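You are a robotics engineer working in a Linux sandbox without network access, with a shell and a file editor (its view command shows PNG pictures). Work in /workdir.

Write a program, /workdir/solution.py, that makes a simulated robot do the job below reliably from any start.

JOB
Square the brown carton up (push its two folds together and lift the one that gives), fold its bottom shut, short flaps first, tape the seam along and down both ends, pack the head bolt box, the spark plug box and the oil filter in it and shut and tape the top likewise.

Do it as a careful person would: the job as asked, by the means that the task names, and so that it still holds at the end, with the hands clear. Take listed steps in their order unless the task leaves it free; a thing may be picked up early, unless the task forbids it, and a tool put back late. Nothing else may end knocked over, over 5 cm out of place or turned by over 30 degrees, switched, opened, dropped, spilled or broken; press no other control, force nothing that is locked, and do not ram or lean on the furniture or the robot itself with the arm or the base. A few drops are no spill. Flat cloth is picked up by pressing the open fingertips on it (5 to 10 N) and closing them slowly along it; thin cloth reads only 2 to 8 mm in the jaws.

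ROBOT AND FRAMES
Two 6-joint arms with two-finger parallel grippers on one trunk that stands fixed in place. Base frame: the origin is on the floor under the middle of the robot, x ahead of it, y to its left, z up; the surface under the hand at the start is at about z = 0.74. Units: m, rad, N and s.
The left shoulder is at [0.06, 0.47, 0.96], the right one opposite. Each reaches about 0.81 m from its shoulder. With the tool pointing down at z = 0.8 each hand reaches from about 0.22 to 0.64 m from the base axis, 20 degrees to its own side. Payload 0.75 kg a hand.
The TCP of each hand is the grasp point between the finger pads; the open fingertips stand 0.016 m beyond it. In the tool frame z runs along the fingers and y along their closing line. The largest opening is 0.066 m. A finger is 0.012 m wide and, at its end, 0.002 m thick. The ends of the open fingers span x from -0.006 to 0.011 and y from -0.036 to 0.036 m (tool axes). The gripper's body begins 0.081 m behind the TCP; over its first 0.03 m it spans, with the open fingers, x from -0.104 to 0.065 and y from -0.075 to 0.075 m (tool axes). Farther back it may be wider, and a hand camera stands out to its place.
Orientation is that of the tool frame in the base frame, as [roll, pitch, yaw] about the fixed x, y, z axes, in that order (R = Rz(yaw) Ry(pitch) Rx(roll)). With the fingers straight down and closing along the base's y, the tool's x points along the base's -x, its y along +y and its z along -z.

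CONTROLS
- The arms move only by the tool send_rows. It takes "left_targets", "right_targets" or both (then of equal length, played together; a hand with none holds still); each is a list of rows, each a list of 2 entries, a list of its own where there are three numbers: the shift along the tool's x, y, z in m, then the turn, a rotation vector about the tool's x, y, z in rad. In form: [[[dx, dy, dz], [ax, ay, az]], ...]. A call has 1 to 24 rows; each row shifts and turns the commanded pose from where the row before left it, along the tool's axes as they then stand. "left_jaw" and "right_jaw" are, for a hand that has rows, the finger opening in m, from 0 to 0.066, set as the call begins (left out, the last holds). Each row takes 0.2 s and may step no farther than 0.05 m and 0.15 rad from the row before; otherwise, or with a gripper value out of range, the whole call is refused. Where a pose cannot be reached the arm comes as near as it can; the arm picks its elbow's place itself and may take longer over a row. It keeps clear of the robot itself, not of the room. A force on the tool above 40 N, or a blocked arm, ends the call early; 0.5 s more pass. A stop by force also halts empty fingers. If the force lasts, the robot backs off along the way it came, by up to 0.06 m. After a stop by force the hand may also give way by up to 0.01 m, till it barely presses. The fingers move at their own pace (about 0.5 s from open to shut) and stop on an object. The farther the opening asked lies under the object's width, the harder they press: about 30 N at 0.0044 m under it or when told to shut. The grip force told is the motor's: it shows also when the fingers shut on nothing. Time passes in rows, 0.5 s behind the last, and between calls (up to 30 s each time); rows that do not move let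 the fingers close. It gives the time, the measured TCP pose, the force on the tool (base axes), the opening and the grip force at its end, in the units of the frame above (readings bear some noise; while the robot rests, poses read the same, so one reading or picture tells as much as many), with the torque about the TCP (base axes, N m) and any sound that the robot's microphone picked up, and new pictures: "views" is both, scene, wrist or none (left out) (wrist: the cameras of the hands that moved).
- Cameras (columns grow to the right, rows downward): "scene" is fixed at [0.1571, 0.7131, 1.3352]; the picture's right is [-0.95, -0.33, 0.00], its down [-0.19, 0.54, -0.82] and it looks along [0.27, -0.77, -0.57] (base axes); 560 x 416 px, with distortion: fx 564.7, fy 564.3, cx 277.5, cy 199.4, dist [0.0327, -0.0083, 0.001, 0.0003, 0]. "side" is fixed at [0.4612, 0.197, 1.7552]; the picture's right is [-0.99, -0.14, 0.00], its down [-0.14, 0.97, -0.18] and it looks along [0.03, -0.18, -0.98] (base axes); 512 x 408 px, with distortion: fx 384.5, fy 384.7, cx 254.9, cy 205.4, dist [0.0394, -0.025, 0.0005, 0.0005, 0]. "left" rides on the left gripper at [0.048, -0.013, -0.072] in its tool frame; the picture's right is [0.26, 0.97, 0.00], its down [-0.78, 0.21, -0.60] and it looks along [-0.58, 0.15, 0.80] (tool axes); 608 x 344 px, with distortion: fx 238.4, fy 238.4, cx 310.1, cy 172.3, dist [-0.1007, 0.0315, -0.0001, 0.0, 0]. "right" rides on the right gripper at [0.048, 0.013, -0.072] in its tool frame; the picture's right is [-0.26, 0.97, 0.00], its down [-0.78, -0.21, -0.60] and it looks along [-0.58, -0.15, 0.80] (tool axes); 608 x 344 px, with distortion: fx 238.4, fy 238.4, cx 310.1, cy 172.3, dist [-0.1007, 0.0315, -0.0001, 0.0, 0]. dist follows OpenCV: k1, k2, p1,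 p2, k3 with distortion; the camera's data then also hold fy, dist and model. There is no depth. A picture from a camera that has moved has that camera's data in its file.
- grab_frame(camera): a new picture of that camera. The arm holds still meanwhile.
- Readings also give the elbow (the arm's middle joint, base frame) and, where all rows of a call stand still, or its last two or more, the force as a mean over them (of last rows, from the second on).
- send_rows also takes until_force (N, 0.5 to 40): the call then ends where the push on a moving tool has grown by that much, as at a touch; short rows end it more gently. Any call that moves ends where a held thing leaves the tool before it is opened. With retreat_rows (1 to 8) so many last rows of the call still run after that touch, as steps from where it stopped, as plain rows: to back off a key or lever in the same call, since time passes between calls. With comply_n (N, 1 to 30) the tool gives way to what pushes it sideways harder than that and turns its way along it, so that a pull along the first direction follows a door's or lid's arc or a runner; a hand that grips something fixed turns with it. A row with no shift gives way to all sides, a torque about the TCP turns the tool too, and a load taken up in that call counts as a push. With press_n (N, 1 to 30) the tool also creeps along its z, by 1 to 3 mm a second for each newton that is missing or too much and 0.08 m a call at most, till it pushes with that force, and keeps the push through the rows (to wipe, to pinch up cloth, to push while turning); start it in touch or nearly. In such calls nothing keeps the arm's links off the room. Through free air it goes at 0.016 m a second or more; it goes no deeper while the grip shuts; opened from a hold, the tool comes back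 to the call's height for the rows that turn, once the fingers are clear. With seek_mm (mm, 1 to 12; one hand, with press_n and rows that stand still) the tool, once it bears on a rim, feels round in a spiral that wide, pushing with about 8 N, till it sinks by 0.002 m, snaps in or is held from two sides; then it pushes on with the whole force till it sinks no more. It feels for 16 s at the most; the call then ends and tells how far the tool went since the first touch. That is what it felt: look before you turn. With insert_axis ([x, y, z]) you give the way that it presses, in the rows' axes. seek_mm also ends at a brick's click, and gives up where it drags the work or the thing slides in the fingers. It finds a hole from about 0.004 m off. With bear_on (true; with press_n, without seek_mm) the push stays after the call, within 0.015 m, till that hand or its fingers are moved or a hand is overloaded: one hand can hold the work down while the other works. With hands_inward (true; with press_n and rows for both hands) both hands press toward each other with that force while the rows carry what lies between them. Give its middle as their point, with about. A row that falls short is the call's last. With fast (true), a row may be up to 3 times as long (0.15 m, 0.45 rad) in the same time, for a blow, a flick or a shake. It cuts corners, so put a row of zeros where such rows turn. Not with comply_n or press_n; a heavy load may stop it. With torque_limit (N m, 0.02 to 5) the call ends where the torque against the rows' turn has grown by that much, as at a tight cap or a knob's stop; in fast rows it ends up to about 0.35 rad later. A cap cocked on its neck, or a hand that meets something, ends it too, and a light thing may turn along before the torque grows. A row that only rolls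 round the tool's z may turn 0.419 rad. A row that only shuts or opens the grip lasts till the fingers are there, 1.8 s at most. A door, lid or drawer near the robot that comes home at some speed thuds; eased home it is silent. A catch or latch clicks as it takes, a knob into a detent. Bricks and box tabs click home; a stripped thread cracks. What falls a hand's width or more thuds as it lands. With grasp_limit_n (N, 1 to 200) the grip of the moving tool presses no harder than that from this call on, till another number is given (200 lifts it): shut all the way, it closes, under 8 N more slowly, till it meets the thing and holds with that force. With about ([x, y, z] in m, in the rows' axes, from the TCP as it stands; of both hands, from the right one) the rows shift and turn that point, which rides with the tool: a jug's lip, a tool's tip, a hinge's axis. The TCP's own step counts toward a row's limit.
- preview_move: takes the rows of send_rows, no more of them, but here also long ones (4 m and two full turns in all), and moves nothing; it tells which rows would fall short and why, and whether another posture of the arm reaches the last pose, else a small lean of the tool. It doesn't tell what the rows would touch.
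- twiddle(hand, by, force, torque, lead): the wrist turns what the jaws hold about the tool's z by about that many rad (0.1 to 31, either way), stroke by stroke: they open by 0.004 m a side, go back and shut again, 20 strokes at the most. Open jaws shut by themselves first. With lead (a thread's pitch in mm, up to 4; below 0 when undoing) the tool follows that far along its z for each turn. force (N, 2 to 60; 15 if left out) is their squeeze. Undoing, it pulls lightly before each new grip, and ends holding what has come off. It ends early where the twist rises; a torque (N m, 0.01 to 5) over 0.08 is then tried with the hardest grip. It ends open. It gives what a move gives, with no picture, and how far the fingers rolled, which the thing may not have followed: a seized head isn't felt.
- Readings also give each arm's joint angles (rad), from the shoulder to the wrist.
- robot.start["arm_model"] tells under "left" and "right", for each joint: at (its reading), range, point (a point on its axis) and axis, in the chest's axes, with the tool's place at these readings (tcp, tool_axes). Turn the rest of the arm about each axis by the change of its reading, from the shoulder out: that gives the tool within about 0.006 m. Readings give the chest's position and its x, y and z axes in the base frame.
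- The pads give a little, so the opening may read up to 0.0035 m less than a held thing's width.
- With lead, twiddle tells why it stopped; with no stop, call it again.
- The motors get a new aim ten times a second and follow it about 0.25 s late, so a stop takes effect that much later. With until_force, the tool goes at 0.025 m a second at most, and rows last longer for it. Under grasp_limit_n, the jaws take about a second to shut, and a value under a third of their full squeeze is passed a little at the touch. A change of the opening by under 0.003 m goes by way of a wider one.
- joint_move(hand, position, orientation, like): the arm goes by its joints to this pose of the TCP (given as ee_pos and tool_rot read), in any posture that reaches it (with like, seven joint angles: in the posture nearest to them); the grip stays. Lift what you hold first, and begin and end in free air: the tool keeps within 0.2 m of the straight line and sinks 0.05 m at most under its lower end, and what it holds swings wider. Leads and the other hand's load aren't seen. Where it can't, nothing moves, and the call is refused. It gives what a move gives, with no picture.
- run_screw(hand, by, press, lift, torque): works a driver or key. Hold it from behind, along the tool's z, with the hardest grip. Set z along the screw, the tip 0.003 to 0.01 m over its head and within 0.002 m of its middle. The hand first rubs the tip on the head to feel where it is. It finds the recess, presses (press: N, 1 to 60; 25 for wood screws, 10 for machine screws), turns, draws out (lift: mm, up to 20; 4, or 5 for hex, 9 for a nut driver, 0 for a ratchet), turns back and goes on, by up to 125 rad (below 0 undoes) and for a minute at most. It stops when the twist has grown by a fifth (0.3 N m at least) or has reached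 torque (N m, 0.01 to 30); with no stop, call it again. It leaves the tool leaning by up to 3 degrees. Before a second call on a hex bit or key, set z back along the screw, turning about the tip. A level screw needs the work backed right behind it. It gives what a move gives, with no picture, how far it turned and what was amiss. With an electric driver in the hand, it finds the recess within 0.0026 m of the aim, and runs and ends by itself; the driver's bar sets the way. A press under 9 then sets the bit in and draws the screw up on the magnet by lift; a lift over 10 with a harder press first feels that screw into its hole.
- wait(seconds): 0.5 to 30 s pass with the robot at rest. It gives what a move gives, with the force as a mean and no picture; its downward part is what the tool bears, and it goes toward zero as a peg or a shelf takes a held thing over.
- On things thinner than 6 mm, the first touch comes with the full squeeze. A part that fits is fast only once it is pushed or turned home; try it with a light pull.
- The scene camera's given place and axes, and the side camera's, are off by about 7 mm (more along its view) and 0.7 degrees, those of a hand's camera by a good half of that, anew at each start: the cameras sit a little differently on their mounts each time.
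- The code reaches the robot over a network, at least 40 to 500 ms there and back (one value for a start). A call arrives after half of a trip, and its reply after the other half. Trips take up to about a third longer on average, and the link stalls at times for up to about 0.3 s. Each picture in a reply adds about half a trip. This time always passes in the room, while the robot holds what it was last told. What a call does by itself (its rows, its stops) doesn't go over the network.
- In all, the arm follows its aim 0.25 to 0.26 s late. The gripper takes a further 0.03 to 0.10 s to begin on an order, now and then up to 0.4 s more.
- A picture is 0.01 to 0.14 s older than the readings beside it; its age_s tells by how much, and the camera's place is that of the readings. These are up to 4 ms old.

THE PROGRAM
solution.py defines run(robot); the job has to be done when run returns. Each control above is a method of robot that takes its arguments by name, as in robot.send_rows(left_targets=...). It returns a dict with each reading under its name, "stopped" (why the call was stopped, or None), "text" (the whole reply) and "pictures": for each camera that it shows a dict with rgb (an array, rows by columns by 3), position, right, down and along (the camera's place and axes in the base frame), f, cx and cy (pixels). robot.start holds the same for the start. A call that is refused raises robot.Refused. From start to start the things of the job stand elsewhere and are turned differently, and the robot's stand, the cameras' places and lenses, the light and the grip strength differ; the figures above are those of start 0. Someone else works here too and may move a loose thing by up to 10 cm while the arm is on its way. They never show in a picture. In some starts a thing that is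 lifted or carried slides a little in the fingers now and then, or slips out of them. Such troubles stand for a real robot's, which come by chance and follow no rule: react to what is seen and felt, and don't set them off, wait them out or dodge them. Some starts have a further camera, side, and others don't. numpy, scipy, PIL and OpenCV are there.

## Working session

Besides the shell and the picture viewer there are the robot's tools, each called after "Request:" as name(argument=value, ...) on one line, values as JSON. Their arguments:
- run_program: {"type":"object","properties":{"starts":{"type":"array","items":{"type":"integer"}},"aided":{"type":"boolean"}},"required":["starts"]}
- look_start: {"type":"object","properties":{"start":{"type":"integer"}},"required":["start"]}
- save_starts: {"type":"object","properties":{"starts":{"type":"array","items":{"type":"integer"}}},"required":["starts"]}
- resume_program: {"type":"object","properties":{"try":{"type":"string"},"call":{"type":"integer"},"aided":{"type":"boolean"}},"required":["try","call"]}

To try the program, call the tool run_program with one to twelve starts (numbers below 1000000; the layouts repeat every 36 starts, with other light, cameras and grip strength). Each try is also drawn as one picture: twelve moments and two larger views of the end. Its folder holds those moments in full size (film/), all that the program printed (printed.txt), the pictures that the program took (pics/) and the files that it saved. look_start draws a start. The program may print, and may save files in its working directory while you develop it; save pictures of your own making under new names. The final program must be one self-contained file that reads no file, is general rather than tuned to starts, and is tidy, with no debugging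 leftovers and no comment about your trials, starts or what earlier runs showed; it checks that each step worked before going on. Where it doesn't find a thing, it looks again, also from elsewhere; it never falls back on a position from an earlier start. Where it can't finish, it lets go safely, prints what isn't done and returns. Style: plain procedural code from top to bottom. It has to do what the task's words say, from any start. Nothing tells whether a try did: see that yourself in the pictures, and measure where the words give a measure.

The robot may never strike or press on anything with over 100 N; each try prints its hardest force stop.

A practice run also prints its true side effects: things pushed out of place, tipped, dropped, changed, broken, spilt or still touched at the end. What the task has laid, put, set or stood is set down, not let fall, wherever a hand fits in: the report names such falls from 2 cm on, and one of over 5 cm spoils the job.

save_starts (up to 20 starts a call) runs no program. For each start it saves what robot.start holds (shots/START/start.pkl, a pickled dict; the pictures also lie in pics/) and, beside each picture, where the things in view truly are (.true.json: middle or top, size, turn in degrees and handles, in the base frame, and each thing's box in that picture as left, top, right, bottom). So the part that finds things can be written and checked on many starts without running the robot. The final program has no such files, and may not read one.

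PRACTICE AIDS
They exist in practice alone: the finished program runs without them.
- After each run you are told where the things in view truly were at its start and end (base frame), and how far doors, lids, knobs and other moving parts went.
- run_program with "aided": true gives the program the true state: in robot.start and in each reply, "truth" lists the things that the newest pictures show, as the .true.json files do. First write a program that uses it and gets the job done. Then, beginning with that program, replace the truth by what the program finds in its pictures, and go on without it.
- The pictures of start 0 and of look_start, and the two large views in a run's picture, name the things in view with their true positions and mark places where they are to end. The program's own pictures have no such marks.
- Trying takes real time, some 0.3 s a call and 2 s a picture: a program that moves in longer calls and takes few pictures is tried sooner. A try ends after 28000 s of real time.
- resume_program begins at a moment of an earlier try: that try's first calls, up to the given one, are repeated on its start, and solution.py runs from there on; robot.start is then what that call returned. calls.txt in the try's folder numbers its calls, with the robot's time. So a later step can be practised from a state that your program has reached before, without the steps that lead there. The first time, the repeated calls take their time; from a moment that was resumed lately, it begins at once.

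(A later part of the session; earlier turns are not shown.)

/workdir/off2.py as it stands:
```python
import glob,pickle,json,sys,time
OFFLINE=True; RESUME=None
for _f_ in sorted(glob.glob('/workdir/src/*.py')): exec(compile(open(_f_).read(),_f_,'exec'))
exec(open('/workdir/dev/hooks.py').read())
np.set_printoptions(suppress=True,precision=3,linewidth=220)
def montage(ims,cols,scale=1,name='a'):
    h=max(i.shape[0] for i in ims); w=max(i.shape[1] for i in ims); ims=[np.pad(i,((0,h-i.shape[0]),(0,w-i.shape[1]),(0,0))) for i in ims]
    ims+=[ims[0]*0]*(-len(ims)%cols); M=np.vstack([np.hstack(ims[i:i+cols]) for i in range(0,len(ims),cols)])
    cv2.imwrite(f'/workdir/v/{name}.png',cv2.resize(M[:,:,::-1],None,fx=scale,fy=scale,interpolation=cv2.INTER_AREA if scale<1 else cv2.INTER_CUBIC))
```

```bash
cd /workdir && cat src/d_things.py src/h_tape.py fake.py
```

```text
# ---------------------------------------------------------------- the things
#
# The carton's frame lies in the middle of its four walls: x runs along the seam, z toward the flaps that are uppermost.
# Its flaps are listed as those at -x, +x, -y and +y; their angles are 0 in line with the wall and 90 when shut.

LONG, SHORT, WALL, FLAP, CARD = 0.22, 0.15, 0.101, 0.0756, 0.004
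END_WALL = LONG / 2 + CARD
SHORT_HINGE = vec(-0.112, 0, 0.047)
LONG_HINGE = vec(0, -0.077, 0.0505)
LID = 0.0525
UPRIGHT, SHUT = np.zeros(4), np.full(4, 90.0)

# A part's frame lies in the middle of its foot, with x along its length.
GOODS = {'head bolt box': ('green', vec(0.138, 0.04, 0.03)),
         'spark plug box': ('yellow', vec(0.09, 0.048, 0.026)),
         'oil filter': ('blue', vec(0.054, 0.054, 0.054))}
BOARD = vec(0.16, 0.27, 0.008)

# The gun's frame, as it lies: x from the handle to the head, z up from its side plate.
GUN_HEIGHT = 0.029
GRIP = vec(-0.10, -0.017, 0)
ROLL = vec(0.036, 0.01, 0)
ROLLER = vec(0.1415, -0.05, 0)
ROLLER_RADIUS = 0.0125

# The leaflet's frame lies in the middle of its lower edge, with x pointing away from the reader.
LEAFLET = turn('y', -63) @ shift(0.1485, 0, 0)

# What is known so far about the things.
JOB = {'packed': []}


def carton_boxes(T, square=90, upper=UPRIGHT, lower=UPRIGHT):
    """The walls and flaps as boxes. `square` is the angle between the walls at the corner at -x, -y."""
    slant = vec(cos(square), sin(square), 0) * SHORT / 2
    walls = (shift(-LONG / 2, 0, 0) @ turn('z', square + 180), shift(LONG / 2, 0, 0) @ turn('z', square),
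             shift(-slant), shift(slant) @ turn('z', 180))
    boxes = []
    for k, wall in enumerate(walls):
        length, hinge = (SHORT, SHORT_HINGE[2]) if k < 2 else (LONG, LONG_HINGE[2])
        middle = T @ wall @ shift(0, -CARD / 2, 0)
        boxes.append((middle, vec(length / 2, CARD / 2, hinge)))
        for way, angle in ((1, upper[k]), (-1, lower[k])):
            flap = middle @ shift(0, 0, way * hinge) @ turn('x', -way * angle) @ shift(0, 0, way * FLAP / 2)
            boxes.append((flap, vec(length / 2 - 0.0035, CARD / 2, FLAP / 2)))
    return boxes


def carton_shape(*state):
    return [('brown', block(T, half)[[0, 1, 5, 4, 3, 2, 6, 7]]) for T, half in carton_boxes(*state)]


def on_its_side(x, y, yaw, square):
    """The carton's frame when it lies on the long wall whose middle is at x, y, with its bottom flaps at -y."""
    return lying(x, y, yaw) @ shift(SHORT / 2 * cos(square), 0, CARD + SHORT / 2 * sin(square)) @ turn('x', 90)


def tube_shape(figures):
    return carton_shape(on_its_side(*figures), figures[3])


def standing(x, y, yaw, lower):
    """The carton's frame when it stands on its lower flaps, whether they are open or shut."""
    return lying(x, y, yaw, TABLE + LID + (FLAP - CARD / 2) * cos(lower[2]))


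def place_of(T):
    return vec(T[0, 3], T[1, 3], heading(axis(T, 0)))


def good_shape(name, T):
    """The can, or the printed top of a box."""
    paint, (length, width, height) = GOODS[name]
    if paint == 'blue':
        return [(paint, drum(T, (0.0255, 0.0255), (0, height - 0.005))), (paint, drum(T, (0.0255, 0.016), (height - 0.005, height - 0.001)))]
    return [(paint, block(T @ shift(0, 0.16 * width, height), vec(length / 2, 0.34 * width, 0))),
            ('white', block(T @ shift(0, -0.34 * width, height), vec(length / 2, 0.16 * width, 0)))]


def gun_shape(T):
    return [('red', drum(T @ shift(ROLL), (0.0367, 0.0367), (0.026, 0.026))),
            ('red', block(T @ shift(-0.0875, -0.017, 0.001), vec(0.0635, 0.009, 0.014)))]


def leaflet_shape(T):
    """Its two rows of drawings."""
    return [('print', drum(T @ LEAFLET @ shift(up, across, 0), (0.038, 0.038), (0, 0)))
            for up in (-0.09, 0.042) for across in (-0.15, -0.05, 0.05, 0.15)]


def note_leaflet(T, width):
    OBSTACLES['leaflet'] = [(T @ LEAFLET @ shift(0, 0, -0.04), vec(0.155, width / 2, 0.045))]


def note_carton(T, square, upper, lower):
    JOB.update(carton=T, square=square, upper=np.array(upper, float), lower=np.array(lower, float))
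    OBSTACLES['carton'] = carton_boxes(T, square, upper, lower)


def note_tube(figures):
    JOB['tube'] = np.array(figures, float)
    note_carton(on_its_side(*figures), figures[3], UPRIGHT, UPRIGHT)


def note_thing(name, T):
    JOB[name] = T
    if name == 'tape gun':
        OBSTACLES[name] = [(T @ shift(-0.09, -0.017, -0.007), vec(0.064, 0.012, 0.022)), (T @ shift(0.065, 0, 0), vec(0.089, 0.0625, 0.029))]
    else:
        OBSTACLES[name] = [(T @ shift(0, 0, GOODS[name][1][2] / 2), GOODS[name][1] / 2)]


def rim_points(boxes):
    """Points along the edges of the thin boxes of a carton."""
    ring = np.array([(x, 0, z) for x in np.linspace(-1, 1, 7) for z in (-1, 0, 1) if abs(x) == 1 or z])
    return np.vstack([apply(T, ring * half) for T, half in boxes])


def clearance(points, moving):
    """How far points are from the things on the table, apart from those that are `moving`."""
    boxes = [box for name in OBSTACLES if name not in moving + ('table',) for box in OBSTACLES[name]]
    return distance(points, boxes).min()



# ---------------------------------------------------------------- taping
#
# The gun is taken from above by its handle. As it is lifted it swings in the fingers, until it hangs at an angle to them.

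GUN_SPHERES = np.array([[-0.13, -0.017, 0, 0.02], [-0.05, -0.017, 0, 0.02], [0.036, 0.01, 0, 0.052], [0.1, -0.01, 0, 0.033], [0.1415, -0.05, 0, 0.02]])
HANGING = vec(37, 0, 0, 0, 0, 0)


def gun_in_hand(figures):
    """The gun's frame in the tool frame, by its swing, its other two turns and its shift."""
    return (shift(figures[3:] + 0.012 * EZ) @ turn('y', figures[0] - 90) @ turn('x', 180 + figures[1]) @ turn('z', figures[2])
            @ shift(0.002 * EZ - GRIP))


def note_held_gun(figures):
    JOB['held'] = np.array(figures, float)
    ARM['right']['load'] = np.column_stack([apply(gun_in_hand(figures), GUN_SPHERES[:, :3]), GUN_SPHERES[:, 3]])


def gun_tilting_way(T, skew, drag, hanging):
    """Down to the handle, and up along an arc round the gun's head, which is first dragged some way toward the robot."""
    tilts = np.r_[0, 0, np.arange(0, 64, 7), 63]
    head = vec(0.154, GRIP[1], -GUN_HEIGHT)
    grips = origin(shift(head - np.outer(drag * np.minimum(tilts / 30, 1), EX)) @ turn('y', tilts) @ shift(GRIP - head))
    above = 0.01 + np.r_[0.1, 0.045, np.zeros(10), 0.04]
    return T @ shift(grips + np.outer(above, EZ)) @ turn('y', (hanging - 27) * tilts / 63) @ pointing(skew, 90, 180)


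def roller_way(T, stations, held):
    """The tool's poses for the roller's stations.

    A station is how far the roller is past the carton's middle, its height over the lid, how far the gun leans forward,
    and the forces along the seam and downward (N), for which the soft arm is sent farther.
    """
    along, height, lean, push, bear = np.array(stations, float).T

    def tool(lean):
        return T @ shift(-along, 0, LID + height) @ turn('y', 90 - lean) @ turn('x', 90) @ shift(-ROLLER) @ inverse(gun_in_hand(held))

    moment = -push * (0.2355 * cos(lean) + 0.033 * sin(lean)) - bear * (0.2355 * sin(lean) - 0.033 * cos(lean))
    return at(origin(tool(lean)) - np.outer(0.004 * push, axis(T, 0)) - np.outer(0.0022 * bear, EZ), tool(lean + 11.5 * moment))


ROLLING = END_WALL + ROLLER_RADIUS
HOVER = (-0.165, -0.04, -12, 0, 0)
SEAM = [HOVER, (-ROLLING, -0.065, -12, 3.5, 0), (-ROLLING, 0, -12, 3.5, 0), (-0.06, ROLLER_RADIUS, 10, 1, 3.5), (0, ROLLER_RADIUS, 30, 1, 3.5),
        (0.1, ROLLER_RADIUS, 45, 1, 3.5), (0.14, -0.005, 58, 0, 0), (0.12, -0.05, 58, 0, 0), (0.16, -0.05, 58, 0, 0), (0.13, 0.08, 25, 0, 0)]


def hold_down_way(T, along, across, slant, heights):
    return fingertip(T @ shift(along, across, LID + 0.005 + np.array(heights)) @ pointing(slant, 35))


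def straddle_way(T):
    """The open fingertips press both long flaps shut."""
    return hold_down_way(T, -0.03, 0, -35, (0.09, 0.055, 0.002, -0.04))


def aside_way(T):
    """The fingertips hold the carton by the edge of its far flap, out of the gun's way."""
    return hold_down_way(T, 0, 0.066, -43, (0.02, -0.05))


def taping_mark(T):
    note_held_gun(HANGING)
    mark = rate('right', roller_way(T, SEAM, HANGING), 0.02, ('table',), ('carton',))[0]
    ARM['right']['load'] = np.zeros((0, 4))
    return min(mark, rate('left', np.concatenate([straddle_way(T)[:3], aside_way(T)[:1]]), WIDE, (), ('carton',))[0])


def turning_way(lifted, hover, way_round):
    """From where the gun was lifted to the carton's end, turning about the upright so that it swings no further."""
    azimuths = heading(axis(lifted, 1)), heading(axis(hover, 1))
    total = (azimuths[1] - azimuths[0]) % 360 - 360 * way_round
    level = subdivide({'right': [lifted, at(origin(hover), turn('z', -total) @ hover)]}, 0.02, 0.05)['right']
    return at(origin(level), turn('z', np.linspace(0, total, len(level))) @ level)


def take_gun():
    """Picks the gun up and brings it to the carton's near end."""
    last_seen = JOB['tape gun']
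    find_thing('tape gun', 'right')
    if 'gun home' not in JOB or np.linalg.norm(origin(JOB['tape gun']) - origin(last_seen)) > 0.03:
        JOB['gun home'] = JOB['tape gun']
    hover = roller_way(JOB['carton'], [HOVER], HANGING)[0]

    def way_of(skew, drag, way_round):
        lifting = gun_tilting_way(JOB['tape gun'], skew, drag, HANGING[0])
        return np.concatenate([lifting, turning_way(lifting[-1], hover, way_round)[1:]])

    options = [(abs(skew) / 30 + drag, skew, drag, way_round) for skew in range(-12, 13, 3) for drag in (0.02, 0.07, 0.12, 0.17) for way_round in (0, 1)]
    plans = {'right': best('right', way_of, options, 0.05, ('table',), ('tape gun',))}
    approach(plans)
    check_thing('tape gun', 'right')
    glide(part_of(plans, 1, 2), 0.02)
    glide(part_of(plans, 2, 3), 0.01)
    settle('right')
    set_jaws({'right': 0})
    wait(1)
    dbg_gun('gripped')
    if abs(opening('right') - 0.0216) > 0.004:
        raise RuntimeError('the handle of the gun is not in the fingers')
    del OBSTACLES['tape gun']
    note_held_gun(HANGING)
    ARM['right']['busy'] = True
    glide(part_of(plans, 3, 13), 0.025)
    glide(part_of(plans, 13), 0.025)
    settle('right')
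    dbg_gun('hover')


def put_gun_back():
    """Sets the gun's head down where it lay, and lowers the handle in an arc."""
    measure_held_gun()
    along, _, height = roller_place()
    if along > -0.15:
        glide({'right': roller_way(JOB['carton'], [(along, max(height, 0.07), 15 + 100 * along, 0, 0), (HOVER[0], 0.07, HOVER[2], 0, 0)], JOB['held'])}, 0.02)

    def way_of(skew, way_round):
        lifting = gun_tilting_way(JOB['gun home'] @ turn('z', skew), 0, -0.015, JOB['held'][0])
        return np.concatenate([lifting, turning_way(lifting[-1], aim('right'), way_round)[1:]])[::-1]

    options = [(abs(skew) / 30 + 20 * max(0.06 - clearance(apply(JOB['gun home'] @ turn('z', skew), GUN_SPHERES[:, :3]), ()), 0), skew, way_round)
               for skew in range(-18, 19, 3) for way_round in (0, 1)]
    plan = best('right', way_of, options, 0.05, ('table',))
    dbg('lowering', plan['mark'], plan['choice'])
    glide({'right': plan['way'][:-12]}, 0.025)
    measure_held_gun()
    way = way_of(*plan['choice'])
    glide({'right': way[-13:-12]}, 0.01)
    press({'right': way[-12:-2]}, 0.012)
    settle('right')
    dbg_gun('down')
    set_jaws({'right': 0.05})
    ARM['right'].update(busy=False, load=np.zeros((0, 4)))
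    note_thing('tape gun', JOB['gun home'] @ turn('z', plan['choice'][0]))
    glide({'right': way[-2:]}, 0.02)
    find_thing('tape gun', 'right')
    dbg('gun left', place_of(inverse(JOB['gun home']) @ JOB['tape gun']))


def held_gun_shape(figures):
    T = where('right') @ gun_in_hand(figures)
    return [('red', block(T @ shift(-0.0885, -0.017, 0.001), vec(0.0645, 0.0105, 0.0155))),
            ('orange', drum(T @ shift(ROLL), (0.052, 0.052), (-0.022, 0.026)))]


def measure_held_gun(*views):
    """Sees how the gun hangs in the fingers."""
    views = [*views, take('scene'), take('right')]
    results = []
    for swing_by in (0, 14, -14, 28, -28):
        if max((share for _, _, share in results), default=0) < 0.55:
            results.append(fit(held_gun_shape, views, JOB['held'] + vec(swing_by, 0, 0, 0, 0, 0), (10, 3, 2, 0.008, 0.001, 0.008), (30, 16, 8, 4, 3)))
    figures, doubt, share = max(results, key=lambda result: result[2])
    dbg('HELD', figures * vec(1, 1, 1, 1000, 1000, 1000), doubt * vec(1, 1, 1, 1000, 1000, 1000), share, len(results)); dbg_save('held')
    if share < 0.4:
        raise RuntimeError('the gun is not seen in the fingers')
    note_held_gun(figures)


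def roller_place():
    """How far the roller is past the carton's middle, beside its seam and over its lid."""
    return apply(inverse(JOB['carton']) @ where('right') @ gun_in_hand(JOB['held']), ROLLER) * vec(-1, 1, 1) - LID * EZ


def roll(*stations, step=0.005):
    """Takes the roller through stations and steers it toward the seam. Says whether the tape was heard."""
    text = press({'right': roller_way(JOB['carton'] @ shift(0, JOB['steer'], 0), stations, JOB['held'])}, step)
    JOB['steer'] = np.clip(JOB['steer'] - 0.5 * roller_place()[1], -0.025, 0.025)
    dbg_gun(np.array(stations[-1]) * vec(1000, 1000, 1, 1, 1))
    return any(line.startswith('heard') and ('rip' in line or 'snap' in line) for line in text.split('\n'))


def hold_flaps_shut():
    T = JOB['carton']
    way = straddle_way(T)
    mark, q = rate('left', np.concatenate([way[:3], aside_way(T)[:1]]), WIDE, (), ('carton',))
    approach({'left': {'mark': mark, 'q': q, 'jaw': WIDE, 'choice': ()}})
    ARM['left']['busy'] = True
    glide({'left': way[1:2]}, 0.02)
    check_carton('left')
    press({'left': way[2:]}, 0.008)
    dbg_truth('straddled')


def tape_near_end():
    """Rolls up the near end wall, pushing harder until the tape comes, and over the edge."""
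    lean = HOVER[2]
    for push in (2.6, 3.3, 4.2, None):
        if push is None:
            raise RuntimeError('the tape does not stick to the near end')
        roll((-ROLLING - 0.008, -0.068, lean, 0, 0), step=0.01)
        if roll((-ROLLING, -0.068, lean, push, 0), (-ROLLING, -0.03, lean, push, -1)):
            break
        roll((-ROLLING - 0.008, -0.03, lean, 0, 0), step=0.01)
    roll((-ROLLING, -0.01, lean, push, -1), (-ROLLING, -0.002, lean, push, 0))
    roll((-ROLLING + 0.002, 0.007, -10, 2, 0), (-ROLLING + 0.007, ROLLER_RADIUS, -8, 1.5, 0), step=0.003)
    roll((-END_WALL, ROLLER_RADIUS, -5, 1.3, 0.5), (-0.107, ROLLER_RADIUS, -3, 1, 2), step=0.003)
    roll((-0.095, ROLLER_RADIUS, 0, 0.8, 3.5), (-0.06, ROLLER_RADIUS, 10, 0.3, 3.5))


def tape_top():
    """Rolls along the seam, while the left hand makes way and holds the carton by its far flap."""
    aside = aside_way(JOB['carton'])
    press({'left': [at(origin(aim('left')) * vec(1, 1, 0) + origin(aside[0]) * EZ, aim('left')), aside[0]]}, 0.012, {'left': 0.03})
    press({'left': aside[1:]}, 0.008)
    heard = [roll((along, ROLLER_RADIUS, lean, push, 3.5), step=0.007) for along, lean, push in ((-0.02, 23, 0.3), (0.02, 33, 1), (0.06, 40, 1), (0.1, 45, 1))]
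    if not any(heard):
        raise RuntimeError('the tape does not stick to the seam')


def tape_far_end():
    """Rolls off the far edge, comes back against the wall just under it, rolls down, and tears the tape off."""
    roll((0.113, ROLLER_RADIUS, 50, 1, 2.5))
    roll((0.142, 0.004, 58, 0, 0))
    measure_held_gun()
    roll((0.138, -0.02, 58, 0, 0))
    settle('right')
    dbg_gun('settled')
    roll((ROLLING, -0.02, 58, 0, 0), (ROLLING, -0.02, 58, -2.8, 0))
    roll((ROLLING, -0.045, 58, -2.8, 0.5))
    roll((ROLLING, -0.072, 58, -2.8, 0.5))
    roll((0.155, -0.06, 58, 0, 0), step=0.008)
    for height in (0.08, 0.11, 0.14):
        if roll((0.16, height - 0.07, 45, 0, 0), (0.14, height, 25, 0, 0), step=0.015):
            return


def lay_tape():
    gun = where('right') @ gun_in_hand(JOB['held'])
    measure_held_gun(look('left', apply(gun, ROLL), 0.3, steep=0.1))
    JOB['steer'] = 0
    glide({'right': roller_way(JOB['carton'], [HOVER], JOB['held'])}, 0.01)
    settle('right')
    hold_flaps_shut()
    tape_near_end()
    tape_top()
    tape_far_end()
    lifted = aside_way(JOB['carton'])[0]
    glide({'left': [lifted, shift(0.06 * (EZ - axis(lifted, 2))) @ lifted]}, 0.012)
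    ARM['left']['busy'] = False
    note_carton(JOB['carton'], JOB['square'], SHUT, JOB['lower'])


def tape_is_on():
    """Looks whether the tape lies along the whole seam and down both ends."""
    for hand in HANDS:
        end = JOB['carton'] @ turn('z', 90 - 90 * SIDE[hand]) @ shift(-END_WALL, 0, LID)
        strip = np.array([(0, 0, -down) for down in np.arange(0.014, 0.04, 0.005)] + [(along, 0, 0) for along in np.arange(0.014, 0.12, 0.008)])
        views = []
        while len(views) < 3:
            views.append(look(hand, origin(end), 0.27, views, steep=0, toward=axis(end, 0)))
            values, visible = np.moveaxis([seen_as(views[-1], 'tape', apply(end, strip + vec(0, across, 0))) for across in (-0.05, -0.01, 0.01, 0.05)], 1, 0)
            taped = values[1:3].max(0) - values[[0, 3]].mean(0) > 0.12
            dbg('TAPE', hand, np.round(values[1:3].max(0) - values[[0, 3]].mean(0), 2), values[[0, 3]].mean(), visible.min())
            if (~taped).sum() < 2:
                break
        else:
            return False
    return True


def tape_seam():
    for _ in range(2):
        if JOB['upper'][2:].min() < 40:
            fold_long_flaps()
        bring_carton([taping_mark], TAPING_PLACE)
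        take_gun()
        lay_tape()
        put_gun_back()
        find_standing()
        if tape_is_on():
            return
    if JOB['upper'][2:].min() < 80:
        raise RuntimeError('the tape does not hold the flaps')
exec(open('/workdir/off2.py').read())
LAY=pickle.load(open('/workdir/layouts.pkl','rb'))
VERB=[False]; NOTE=[]
def dbg(*a):
    if a and a[0]=='approach': NOTE.append('/'.join('%.1f'%m for m,_ in a[1].values()))
    if a and a[0]=='drag': NOTE.append('drag>%s'%(None if a[3] is None else '%.2f,%.2f,%d'%tuple(a[3])))
    if VERB[0]: print(*[_f(x) for x in a])
def dbg_reply(paths):
    c,r=spheres('left',ARM['left']['q'][None],ARM['left']['jaw']); d=(distance_to_arm(c,'right')-r).min()
    if d<0.005: NOTE.append('ARMS%d'%(d*1000))
def dbg_truth(*a,**k): pass
def command_for(hand,q,drag): return forward(hand,q)[0]
class FakeRobot:
    def __init__(s):
        s.q={h:joints(h,shift(0.33,0.42*SIDE[h],1.06)@pointing(0,80),1)[0] for h in HANDS}; s.jaw={h:WIDE for h in HANDS}; s.t=0; s.n=0; s.start=s.reply()
    def reply(s):
        r=dict(stopped=None,text='\nheard: rip snap\n',clock=s.t); s.n+=1
        for h in HANDS:
            T=forward(h,s.q[h])[0]; r.update({h+'_joint angles':np.insert(s.q[h],2,0),h+'_ee_pos':origin(T),h+'_tool_rot':Rotation.from_matrix(T[:3,:3]).as_euler('xyz'),h+'_finger_gap':s.jaw[h],h+'_ft_force':np.zeros(3)})
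        return r
    def send_rows(s,**k):
        for h in HANDS:
            if h+'_targets' in k: s.q[h]=ARM[h]['q'].copy(); n=len(k[h+'_targets'])
            if h+'_jaw' in k: s.jaw[h]=k[h+'_jaw']
        s.t+=0.2*n+0.8; return s.reply()
    def joint_move(s,**k): s.t+=2; return s.reply()
    def wait(s,seconds): s.t+=seconds; return s.reply()
def feel(directions,farthest,*a,**k):
    press({h:[aim(h,0.006*d)] for h,d in directions.items()}); return {h:aim(h) for h in directions}
def lag(hand): return 0.004*axis(aim(hand),2)*vec(1,1,0)/max(np.linalg.norm(axis(aim(hand),2)[:2]),0.1)
def settle(*h): pass
def take(name): ROBOT['robot'].t+=2; return dict(name=name,q=ARM[name]['q'] if name in HANDS else None,mount=shift(0.048,0,-0.072))
def eye(view): return forward(view['name'],view['q'])[0]@view['mount']
def roller_place(): return apply(inverse(JOB['carton']) @ where('right') @ gun_in_hand(JOB['held']), ROLLER) * vec(-1, 0, 1) - LID * EZ
def find_carton(shape_of,guesses,spread):
    views=[]
    for hand in HANDS:
        if not ARM[hand]['busy']: views.append(look(hand,origin(JOB['carton'])+0.02*EZ,0.33,views,steep=0.15))
    return np.array(guesses[0],float)
def break_open(plans,along): return feel_table(plans,{'left':0,'right':0.008})
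def check_carton(*c): pass
def find_thing(name,hand,views=()):
    return [look(hand,origin(JOB[name]),0.27)]
LEAF={s:place_of(lying(x,y,w)@shift(-0.1065,0,0)) for s,(x,y,w) in {34:(0.694,-0.026,-15),26:(0.702,-0.167,-7),8:(0.749,-0.194,12),3:(0.761,-0.162,-7),25:(0.761,-0.117,-4),14:(0.751,-0.272,-1)}.items()}
BASE=dict(OBSTACLES)
def setup(s):
    L=LAY[s]; JOB.clear(); JOB['packed']=[]; OBSTACLES.clear(); OBSTACLES.update(BASE); NOTE.clear()
    for h in HANDS: ARM[h].update(load=np.zeros((0,4)),busy=False)
    start_arms(FakeRobot()); note_tube([*L['carton'],2])
    note_leaflet(lying(*LEAF.get(s,(0.66,-0.15,0))),0.44)
    b=lying(*L['spark plug box']); OBSTACLES['board']=[(b@shift(0,0,0),BOARD*vec(0.5,0.53,1))]
    for n in list(GOODS)+['tape gun']: note_thing(n,resting(n,*L[n]))
    JOB['near edge']=min(block(T, half)[:, 0].min() for name in ('carton', 'board', 'tape gun') for T, half in OBSTACLES[name])
def trial(steps,starts=range(36)):
    for s in starts:
        setup(s); t=time.time()
        try:
            for f in steps: NOTE.append('|'); f()
        except RuntimeError as e: NOTE.append('FAIL %s'%e); VERB[0] and traceback.print_exc()
        print('%2d'%s,' '.join(NOTE),'  sim %d cpu %.0f'%(ROBOT['robot'].t,time.time()-t),flush=True)
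def dbg_gun(*a): pass
_dbg0=dbg
def dbg(*a):
    if a and a[0]=='place' and a[1] is not None: NOTE.append('@%.2f,%.2f,%d m%.1f n%d'%(*a[1],a[2],a[3]))
    if a and a[0]=='handing' and a[2] is not None: NOTE.append('>%.2f,%.2f,%d'%tuple(a[2]))
    if a and a[0]=='lowering': NOTE.append('low%.1f,%d'%(a[1],a[2][0]))
    _dbg0(*a)
_open=opening
WIDTH=[0.0216]
def opening(hand): return _open(hand) if _open(hand)>0 else WIDTH[0]
def check_thing(name,hand): WIDTH[0]=0.0216 if name=='tape gun' else GOODS[name][1][1]-0.002
def dbg_part(*a): pass
def measure_held_gun(*a): pass
def tape_is_on(): return True
def pinched_angle(hand): return 160
def at_taping_place(upper=SHUT,lower=UPRIGHT):
    x=max(0.39,JOB['near edge']+0.04); note_carton(standing(x,-0.15-(x-0.39),-42,lower),90,upper,lower)
def skip_to_standing():
    x,y,yaw=STOOD[NOW[0]]; note_carton(standing(x,y,yaw,UPRIGHT),85,UPRIGHT,UPRIGHT)
NOW=[0]; _setup=setup
def setup(s): NOW[0]=s; _setup(s)
STOOD={int(l.split()[0]):eval(l.split('|')[-1].split()[0]) for l in open('/workdir/stood.txt')}
def why(hand,way,jaw,touching=(),moving=()):
    way=subdivide({hand:list(way)+[way[-1]]},0.04,0.2)[hand]; out=[]
    for b in (1,-1):
        q,m=joints(hand,way,b); k=m.argmin(); j=np.abs(np.diff(q,axis=0)).max()
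        rs={n:room(hand,q,jaw,touching,tuple(o for o in list(OBSTACLES)+[OTHER[hand]] if o!=n)).min() for n in OBSTACLES if n not in moving}; n=min(rs,key=rs.get)
        out.append('b%d m%.2f@%d/%d q%s jump%.1f %s%.0f'%(b,m[k],k,len(q),np.degrees(q[k]).round().astype(int),j,n,rs[n]*1000))
    print(hand,' | '.join(out))
```

```bash
cd /workdir && cat src/f_carton.py src/g_flaps.py
```

```text
# ---------------------------------------------------------------- squaring the carton up

# The angles through which the carton opens, and how far the right hand is sent past its fold. Only a flat carton needs force.
OPENING = vec(2, 2, 3, 8, 14, 21, 30, 39, 48, 57, 66, 75, 85)
SQUEEZE = vec(6, 14, 31, 31, 29, 26, 22, 18, 13, 8, 5, 3, 3) / 1000


def opening_stages(tube, share):
    """The angles through which the lying carton opens, and its lower wall's frame as the left hand slides it along."""
    angles = np.maximum(OPENING, tube[3])
    return angles, lying(*tube[:3]) @ shift(share * SHORT * (cos(tube[3]) - cos(85)) * np.interp(angles, (66, 85), (0, 1)), 0, 0)


def left_fold_way(tube, share, slant, dip, spin):
    """The shut fingers lie on the table like a chisel and push the left fold."""
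    angles, frames = opening_stages(tube, share)
    past = np.r_[-0.02, -0.014, -0.012, np.full(13, 0.004)] - 0.002 - 0.006 * abs(sin(slant))
    heights = np.r_[0.07, 0.022, 0.008, np.interp(angles, (16, 35), (0, 0.003))]
    dips = np.interp(np.r_[0, 0, 0, angles], (45, 85), (dip, min(dip, 45)))
    return fingertip(frames[[0, 0, 0, *range(13)]] @ shift(past - LONG / 2, 0, heights) @ pointing(slant, dips, spin))


def upper_fold(angles):
    return np.stack([LONG / 2 + SHORT * cos(angles), 0 * angles, CARD + SHORT * sin(angles)], -1)


def right_fold_way(tube, share, spin):
    """The outer of the open fingers lifts the right fold; then the inner one bears on the top and bends it over."""
    angles, frames = opening_stages(tube, share)
    stages = np.r_[[angles[0]] * 3, angles]
    past = np.r_[-0.018, -0.014, -0.012, SQUEEZE if tube[3] < 12 else np.full(13, 0.003)]
    drop = 0.0014 + 0.009 * sin(stages) - np.r_[0.07, 0.016, np.zeros(14)]
    outer = -np.sign(spin)
    lift = fingertip(frames[[0, 0, 0, *range(13)]] @ shift(upper_fold(stages)) @ shift(-past, 0, -drop) @ pointing(180, 70, spin), outer, WIDE)
    over = np.linspace(85, 137, 12)
    dips = np.minimum(78 + (over - 85) / 3, 88)
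    bend = fingertip(frames[-1] @ shift(upper_fold(over) + vec(-0.0625, 0, -0.006)) @ pointing(180, dips, spin), -outer, WIDE)
    return np.concatenate([lift, bend])


def plan_opening(tube):
    """Plans for opening the carton where it lies, and their mark, which also covers standing it up."""
    top = (-np.inf, None)
    for share in (0.7, 0.45, 0.9, 0.2):
        right = best('right', lambda spin: right_fold_way(tube, share, spin), [(0, 90), (0, -90)], WIDE, ('table',), ('carton',))
        frame = opening_stages(tube, share)[1][-1]
        opened = [*place_of(frame), 80]
        swept = np.vstack([rim_points(carton_boxes(on_its_side(*place_of(frame), angle), angle)) for angle in (85, 135)])
        mark = min(right['mark'], clearance(swept, ('carton',)) / 0.015)
        if mark > top[0]:
            options = [(abs(slant) / 150 + (64 - dip) / 40, slant, dip, spin) for slant in (0, 15, 30, -15) for dip in (64, 58, 50) for spin in (90, -90)]
            left = best('left', lambda *choice: left_fold_way(tube, share, *choice), options, 0, ('table',), ('carton',))
            mark = min(mark, left['mark'])
            if mark > top[0]:
                mark = min(mark, worst(plan_standing(opened)[0]))
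                top = max(top, (mark, {'left': left, 'right': right}, opened), key=lambda option: option[0])
        if top[0] > 0.7:
            break
    return top


def edge_way(hand, places, across, slant, dip, spin):
    """The shut fingers hold the left or the right edge of the flat carton while it slides through its places."""
    frames = lying(*places[[0, 0, 0, *range(len(places)), -1, -1]].T)
    gaps = np.r_[0.014, 0.013, 0.012, np.full(len(places), -0.003), 0.008, 0.012] - 0.003 * (abs(across) > WALL / 2)
    heights = np.r_[0.09, 0.025, 0.01, np.zeros(len(places)), 0.003, 0.08]
    return fingertip(frames @ shift(SHORT / 2, across, heights) @ turn('z', 90 - 90 * SIDE[hand])
                     @ shift(-(LONG + SHORT) / 2 - gaps, 0, 0) @ pointing(slant, dip, spin))


def plan_sliding(places):
    options = [(abs(across) + abs(slant) / 400 + abs(dip - 72) / 300, across, slant, dip, spin)
               for across in (0, -0.04, 0.04, -0.08, 0.08, -0.11, 0.11) for slant in (0, 35, -35) for dip in (72, 88, 55) for spin in (90, -90)]
    return {hand: best(hand, lambda *choice: edge_way(hand, places, *choice), options, 0, ('table',), ('carton',)) for hand in HANDS}


def plan_new_place(mark):
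    """Plans for sliding the flat carton to a place with more room and reach to open it, and that place."""
    here = JOB['tube'][:3]
    outline_points = rim_points(carton_boxes(on_its_side(0, 0, 0, 2), 2))
    tightest = min(clearance(apply(lying(*here, 0), outline_points), ('carton',)), 0.01) - 0.002
    places = np.array(list(product(np.arange(JOB['near edge'] + 0.045, 0.48, 0.02), np.arange(-0.26, 0.03, 0.02), range(-102, -60, 8))))
    costs = (4 * np.linalg.norm(places[:, :2] - vec(0.38, -0.07), axis=1) + np.linalg.norm(places[:, :2] - here[:2], axis=1)
             + np.abs(places[:, 2] + 86) / 150 + 4 * np.maximum(JOB['near edge'] + 0.09 - places[:, 0], 0))
    top, chosen, tried = mark + 0.1, (None, None), 0
    for place in places[np.argsort(costs)]:
        if top > 0.7 - tried / 200 or tried > 80:
            break
        path = np.linspace(here, place, 5)
        swept = apply(lying(*path.T, 0), outline_points)
        if clearance(swept[-1], ('carton',)) > 0.012 and clearance(swept, ('carton',)) > tightest:
            mark, tried = plan_opening([*place, 2])[0], tried + 1
            if mark > top:
                plans = plan_sliding(path)
                if min(mark, 3 * worst(plans)) > top:
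                    top, chosen = min(mark, 3 * worst(plans)), (plans, place)
    dbg('drag', here, top, chosen[1])
    return chosen


def feel_table(plans, above):
    """Lowers the hands beside the flat carton. Gives their ways, fitted so that they meet it so far above the table."""
    approach(plans)
    glide(part_of(plans, 1, 2), 0.02)
    check_carton(*HANDS)
    glide(part_of(plans, 2, 3), 0.01)
    met = feel({hand: -EZ for hand in HANDS}, 0.022, 0.002)
    if len(met) < 2:
        raise RuntimeError('the table was not felt')
    return {hand: shift((origin(met[hand]) - origin(way[3]) + above[hand])[2] * EZ) @ way for hand, way in part_of(plans, 0).items()}


def slide(plans, place):
    ways = feel_table(plans, {'left': 0.0005, 'right': 0.004})
    press({hand: [at(origin(way[2]) * vec(1, 1, 0) + origin(way[3]) * EZ, way[2]), way[3]] for hand, way in ways.items()}, 0.004)
    press({hand: way[4:-2] for hand, way in ways.items()}, 0.012)
    press({hand: way[-2:] for hand, way in ways.items()}, 0.015)
    note_tube([*place, 2])


def break_open(plans, along):
    """Pushes the folds of the flat carton together and lifts the right one, which gives only if pushed at its very middle."""
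    ways = feel_table(plans, {'left': -0.0005, 'right': 0.0085})
    wanted = origin(ways['right'][3])[2]
    for more in (0, 0.001, -0.001, 0.0018, 0):
        for _ in range(4):
            press({hand: [shift(0.003 * EZ) @ way[2]] for hand, way in ways.items()})
            glide({hand: way[2:3] if hand == 'right' else [shift(0, 0, -0.006) @ way[2]] for hand, way in ways.items()})
            press({hand: way[3:4] for hand, way in ways.items()}, 0.003)
            astray = origin(where('right'))[2] - wanted - more
            dbg('tip height', astray + more + 0.0085)
            if abs(astray) < 0.0008:
                break
            ways['right'] = shift(-0.7 * astray * EZ) @ ways['right']
        press({hand: way[4:8] for hand, way in ways.items()}, 0.005)
        force = -lag('right') @ along
        dbg_truth('squeezed %.0f' % (force * 1000))
        if force < 0.008:
            raise RuntimeError('a finger slipped off its fold')
        press({hand: way[8:10] for hand, way in ways.items()}, 0.008)
        dbg_truth('lifted %.0f' % (-lag('right') @ along * 1000))
        if -lag('right') @ along < 0.024:
            return ways
        press({hand: way[3:4] for hand, way in ways.items()}, 0.012)
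    raise RuntimeError('neither fold gave')


def open_carton(plans, opened):
    """Opens the lying carton, and bends its walls past square so that they stay open."""
    along = axis(JOB['carton'], 0)
    if JOB['square'] < 12:
        ways = break_open(plans, along)
    else:
        approach(plans)
        press(part_of(plans, 1, 10), 0.012)
        ways = part_of(plans, 0)
    press({hand: way[10:14] for hand, way in ways.items()}, 0.012)
    press({hand: way[14:16] for hand, way in ways.items()}, 0.006)
    dbg_truth('square')
    note_tube([*opened[:3], 85])
    bend = plans['right']['way'][16:]
    press({'right': bend[:1]}, 0.005)
    glide({'left': [aim('left', -0.03 * along), aim('left', 0.16 * EZ - 0.1 * along)]})
    press({'right': bend[1:]}, 0.015)
    dbg_truth('bent')
    wait(20)
    press({'right': shift(0.008 * EZ) @ bend[-2:1:-1]}, 0.015)
    glide({'right': [aim('right', 0.04 * EZ)]})
    note_tube(opened)


def square_up():
    for _ in range(4):
        if JOB['square'] > 65:
            return
        mark, plans, opened = plan_opening(JOB['tube'])
        dbg('opening', JOB['tube'], mark)
        sliding, place = plan_new_place(mark) if mark < 0.5 and JOB['square'] < 12 else (None, None)
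        if sliding:
            slide(sliding, place)
        else:
            open_carton(plans, opened)
        withdraw(*HANDS)
        find_tube()
    if JOB['square'] <= 65:
        raise RuntimeError('the carton has not stayed open')


# ---------------------------------------------------------------- carrying the carton between the hands

def end_wall_way(hand, poses, facing, tilts, spin):
    """The open fingertips press on an end wall while the carton goes through its poses.

    They lie across the wall, turned by `facing`, and the hand leans by `tilts` about the line between them.
    """
    order = [0, 0, 0, *range(len(poses)), -1, -1]
    tilts = np.broadcast_to(tilts, len(poses))[order]
    gaps = np.r_[0.035, 0.022, 0.006, np.full(len(poses), -0.009), 0.02, 0.035] + 0.006 * np.abs(sin(tilts))
    raised = shift(0, 0, np.r_[0.07, np.zeros(len(poses) + 3), 0.05])
    return fingertip(raised @ poses[order] @ turn('x', facing) @ turn('z', 90 - 90 * SIDE[hand]) @ shift(-END_WALL - gaps, 0, 0) @ pointing(0, tilts, spin))


def plan_carry(poses, facing, tilt_options):
    plans = {}
    for hand in HANDS:
        options = [(cost + spin / 1800, tilts, spin) for cost, tilts in tilt_options for spin in (0, 180)]
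        plans[hand] = best(hand, lambda *choice: end_wall_way(hand, poses, facing, *choice), options, WIDE, (), ('carton',))
    return plans


def carry(plans):
    approach(plans)
    glide(part_of(plans, 1, 2), 0.02)
    check_carton(*HANDS)
    glide(part_of(plans, 2, 3), 0.01)
    press(part_of(plans, 3, 4), 0.004)
    across = unit(origin(aim('right')) - origin(aim('left')))
    dbg('gripped', lag('left') @ across, -lag('right') @ across)
    if (lag('left') - lag('right')) @ across < 0.007:
        raise RuntimeError('the carton is not between the hands')
    press(part_of(plans, 4, -3), 0.02)
    dbg_truth('carried')
    press(part_of(plans, -3, -2), 0.008)
    press(part_of(plans, -2, -1), 0.005)
    glide(part_of(plans, -1))


def plan_standing(tube):
    """Plans for rolling the opened carton onto its top flaps, and the pose that it ends in."""
    start = on_its_side(*tube[:3], 90) @ shift(SHORT / 2 * cos(tube[3]), 0, 0)
    x, y, yaw = place_of(start)
    end = standing(max(x, JOB['near edge'] + 0.06), y, yaw, UPRIGHT)
    rolls = np.arange(90, -1, -15)
    rolling = lying(np.linspace(x, end[0, 3], 7), y, yaw, TABLE + 0.165) @ turn('x', rolls)
    poses = np.concatenate([[start], rolling, [shift(0, 0, 0.012) @ end, shift(0, 0, -0.001) @ end]]) @ shift(0, 0.021, 0)
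    rolled = np.r_[0, np.linspace(0, 1, 7), 1, 1]
    tilt_options = [(abs(first - 30) / 300 + abs(last - 22) / 300, first + (last - first) * rolled) for first in (20, 30, 40) for last in (10, 22, 35)]
    return plan_carry(poses, -45, tilt_options), end


def stand_up():
    plans, end = plan_standing(JOB['tube'])
    carry(plans)
    note_carton(end, 85, UPRIGHT, UPRIGHT)
    withdraw(*HANDS)
    find_standing()


def plan_move(end):
    """Plans for taking the upright carton to another pose, and their mark. With parts in it, it slides."""
    start = JOB['carton']
    places = np.linspace(place_of(start), place_of(end), 7)
    poses = np.concatenate([[start], lying(*places.T, start[2, 3] + 0.012 * (not JOB['packed'])), [shift(0, 0, -0.001) @ end]])
    swept = apply(poses, rim_points(carton_boxes(np.eye(4), JOB['square'], JOB['upper'], JOB['lower'])))
    plans = plan_carry(poses @ shift(0, 0, 0.008), 0, [(abs(dip - 30) / 100, dip) for dip in (10, 20, 30, 40)])
    return plans, min(worst(plans), clearance(swept[2:], ('carton',)) / 0.015)


def choose_place(marks, wish, lower, top=-1):
    """The carton's pose near a wished place whose least mark is good and above `top`, or None."""
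    places = np.array(list(product(np.arange(0.33, 0.5, 0.02), np.arange(-0.29, 0.02, 0.02), range(-114, -30, 8))))
    places = places[places[:, 0] > JOB['near edge'] + 0.035]
    chosen = None
    for tried, place in enumerate(places[np.argsort(np.linalg.norm((places - wish) * vec(1, 1, 0.004), axis=1))]):
        if top > max(0.6 if chosen is None else 0.9 - tried / 150, 0.25):
            break
        T, mark = standing(*place, lower), np.inf
        for mark_of in marks:
            if mark > top:
                mark = min(mark, mark_of(T))
        if mark > top:
            top, chosen = mark, T
    dbg('place', None if chosen is None else place_of(chosen), top, tried)
    return chosen


def bring_carton(marks, wish):
    """Takes the carton to a place with good marks for what comes next, unless it stands in one."""
    for _ in range(3):
        end = choose_place(marks + [lambda T: plan_move(T)[1]], wish, JOB['lower'], max(min(mark(JOB['carton']) for mark in marks), -1) + 0.2)
        if end is None:
            return
        carry(plan_move(end)[0])
        note_carton(end, JOB['square'], JOB['upper'], JOB['lower'])
        withdraw(*HANDS)
        find_standing()


def plan_turning_over(end):
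    """Plans for lifting the carton, rolling it over in the air and setting it down on its bottom, and their mark."""
    start = JOB['carton']
    places = np.linspace(place_of(start), place_of(end), 4)[[0, 1, 2] + [3] * 13]
    tilts = cos(np.r_[np.zeros(4), np.linspace(0, 180, 13), 180, 180])
    options = [(abs(first - 30) / 300 + abs(last - 34) / 300, tilts * np.where(tilts > 0, first, last)) for first in (15, 30, 40) for last in (25, 34, 40)]
    top = (None, -np.inf)
    for way_round in (1, -1):
        rolls = turn('x', way_round * np.r_[np.zeros(4), np.linspace(0, 180, 13), 180, 180])
        poses = np.concatenate([[start], lying(*places.T, TABLE + 0.168), [shift(0, 0, 0.012) @ end, shift(0, 0, -0.001) @ end]]) @ rolls
        swept = apply(poses, rim_points(carton_boxes(np.eye(4), JOB['square'], JOB['upper'], JOB['lower'])))
        plans = plan_carry(poses @ shift(0, 0, -0.005), 0, options)
        top = max(top, (plans, min(worst(plans), clearance(swept[2:], ('carton',)) / 0.015)), key=lambda option: option[1])
    return top


def turn_over():
    end = choose_place([lambda T: worst(plan_spreading(T)), lambda T: plan_turning_over(T)[1]], vec(0.39, -0.09, -82), SHUT)
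    if end is None:
        raise RuntimeError('there is no room to turn the carton over')
    carry(plan_turning_over(end)[0])
    note_carton(end, 180 - JOB['square'], UPRIGHT, SHUT)
    withdraw(*HANDS)
    find_standing()



# ---------------------------------------------------------------- the flaps

PINCH_JAW = 0.06
TAPING_PLACE = vec(0.39, -0.16, -42)


def short_flap_way(hand, T, dip, spin):
    """The inner finger folds a short flap in, while the outer one comes down outside its wall."""
    angles = np.arange(0, 91, 10)
    radii = 0.06 - 0.028 * angles / 90
    inward = np.r_[-0.05, -0.025, radii * sin(angles) - 0.004 * cos(angles), 0.032]
    upward = np.r_[0.065, 0.06, radii * cos(angles) + 0.004 * sin(angles), -0.007]
    hinge = T @ turn('z', 90 - 90 * SIDE[hand]) @ shift(SHORT_HINGE)
    return fingertip(hinge @ shift(inward, 0, upward) @ pointing(0, dip, spin), np.sign(spin), PINCH_JAW)


def plan_short_flaps(T):
    return {hand: best(hand, lambda spin: short_flap_way(hand, T, 65, spin), [(0, 90), (0, -90)], PINCH_JAW, (), ('carton',)) for hand in HANDS}


def pinched_angle(hand):
    """How far a short flap is bent, by the inner fingertip's depth and its distance from the one outside the wall."""
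    depth = (origin(JOB['carton']) + SHORT_HINGE - apply(where(hand), FINGER_END * EZ))[2] - opening(hand) / 2 * cos(65)
    return 97 + heading(vec(opening(hand) * sin(65) - CARD / 2, depth))


def fold_short_flaps():
    """Folds both short flaps in at once, and pinches their creases. They spring back by nearly half the angle."""
    if JOB['upper'][:2].min() > 82:
        return
    bring_carton([taping_mark, lambda T: worst(plan_short_flaps(T)), lambda T: worst(plan_long_flaps(T))], TAPING_PLACE)
    plans = plan_short_flaps(JOB['carton'])
    approach(plans)
    glide(part_of(plans, 1, 2), 0.02)
    check_carton(*HANDS)
    press(part_of(plans, 2), 0.012)
    settle(*HANDS)
    for deeper in (0.003, 0.007, 0.011, 0.015):
        loose = [hand for hand in HANDS if deeper < 0.005 or pinched_angle(hand) < 154]
        for _ in range(2 * bool(loose)):
            set_jaws(dict.fromkeys(loose, 0.012))
        if loose:
            press({hand: [shift(-deeper * EZ) @ plans[hand]['way'][-1]] for hand in loose}, 0.003)
        dbg_truth('pinched %s' % [round(pinched_angle(hand)) for hand in HANDS])
    wait(20)
    resting_angles = [0.57 * pinched_angle(hand) for hand in HANDS]
    set_jaws(dict.fromkeys(HANDS, 0.05))
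    glide({hand: [aim(hand, -0.12 * axis(aim(hand), 2))] for hand in HANDS}, 0.015)
    note_carton(JOB['carton'], JOB['square'], [*resting_angles, *JOB['upper'][2:]], JOB['lower'])
    withdraw(*HANDS)
    find_standing()
    if JOB['upper'][:2].min() < 78:
        raise RuntimeError('the short flaps do not stay down')


def long_flap_way(hand, T, first, slant, dip, spin):
    """The shut fingers push a long flap shut from the angle `first`. One that hangs outward is taken by its edge."""
    angles = np.r_[first, first, np.linspace(first, 90, 12)]
    bent = np.maximum(angles, 0)
    R = pointing(slant, dip, spin)
    normals = np.column_stack([0 * bent, cos(bent), sin(bent)])
    off = CARD / 2 + np.abs(normals @ R[:3, :2]) @ vec(0.006, 0.002) + np.r_[0.03, 0.024, np.zeros(12)]
    short_of_edge = 0.0136 + 0.0004 * np.maximum(angles - 60, 0)
    edges = FLAP * np.column_stack([0 * bent, -sin(angles), cos(angles)])
    tips = edges - short_of_edge[:, None] * np.column_stack([0 * bent, -sin(bent), cos(bent)]) + off[:, None] * normals
    tips[0, 2] += 0.07
    return fingertip(T @ turn('z', 90 - 90 * SIDE[hand]) @ shift(LONG_HINGE * vec(1, -1, 1) + tips) @ R)


def plan_long_flaps(T):
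    options = [(abs(slant + 20) / 150 + (dip - 42) / 100, slant, dip, spin) for slant in (-20, -12, -32) for dip in (42, 52) for spin in (90, -90)]
    return {hand: best(hand, lambda *choice: long_flap_way(hand, T, min(*JOB['upper'][2:], 30), *choice), options, 0, (), ('carton',)) for hand in HANDS}


def fold_long_flaps():
    """Shuts both long flaps at once and holds them for a while. They spring half open again."""
    bring_carton([taping_mark, lambda T: worst(plan_long_flaps(T))], TAPING_PLACE)
    plans = plan_long_flaps(JOB['carton'])
    approach(plans)
    glide(part_of(plans, 1, 2), 0.02)
    check_carton(*HANDS)
    for first, last in ((2, 4), (4, 5), (5, 6), (6, 8), (8, 11), (11, 14)):
        press(part_of(plans, first, last), 0.012)
        dbg('shutting', (lag('right') - lag('left')) @ axis(JOB['carton'], 1))
        if (lag('right') - lag('left')) @ axis(JOB['carton'], 1) > 0.032:
            glide(part_of(plans, 1, 2), 0.015)
            note_carton(JOB['carton'], JOB['square'], [70, 70, *JOB['upper'][2:]], JOB['lower'])
            raise RuntimeError('the long flaps catch on the short ones')
    feel(dict.fromkeys(HANDS, -EZ), 0.02, 0.003, 0.002)
    dbg_truth('shut')
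    wait(15)
    glide({hand: [way[-1], way[-3], way[-6], way[-6], shift(0.05 * EZ) @ way[-7]] for hand, way in part_of(plans, 0).items()}, 0.015)
    note_carton(JOB['carton'], 90, [*JOB['upper'][:2], 53, 53], JOB['lower'])
    withdraw(*HANDS)
    find_standing()



def spreading_way(hand, T, slant, dip):
    """The shut fingers push a long flap outward from the inside, until it points below its hinge."""
    angles = np.r_[0, 0, np.linspace(0, -114, 13)]
    R = pointing(np.interp(-angles, (0, 90), (slant, slant - 30)), dip, -90)
    tips = turn('x', angles) @ shift(0, -0.008 - np.r_[0.016, 0.016, np.zeros(13)], 0.055)
    return fingertip(T @ turn('z', 90 - 90 * SIDE[hand]) @ shift(LONG_HINGE * vec(1, -1, 1) + origin(tips) + np.outer(np.r_[0.07, np.zeros(14)], EZ)) @ R)


def plan_spreading(T):
    options = [(abs(slant - 20) / 150 + abs(dip - 60) / 100, slant, dip) for slant in (20, 10, 30) for dip in (60, 52, 68)]
    return {hand: best(hand, lambda *choice: spreading_way(hand, T, *choice), options, 0, (), ('carton',)) for hand in HANDS}


def spread_long_flaps():
    """Bends both long top flaps outward at once, to make room for a hand in the carton."""
    for _ in range(3):
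        if JOB['upper'][2:].max() < -48:
            return
        bring_carton([lambda T: worst(plan_spreading(T))], vec(0.39, -0.09, -82))
        plans = plan_spreading(JOB['carton'])
        approach(plans)
        check_carton(*HANDS)
        glide(part_of(plans, 1, 2), 0.015)
        press(part_of(plans, 2, 8), 0.01)
        dbg_truth('spreading')
        press(part_of(plans, 8), 0.01)
        settle(*HANDS)
        dbg_truth('spread')
        wait(20)
        glide({hand: [*way[-2:6:-1], shift(0.07 * EZ) @ way[7]] for hand, way in part_of(plans, 0).items()}, 0.015)
        note_carton(JOB['carton'], JOB['square'], [*JOB['upper'][:2], -65, -65], JOB['lower'])
        withdraw(*HANDS)
        find_standing()
```

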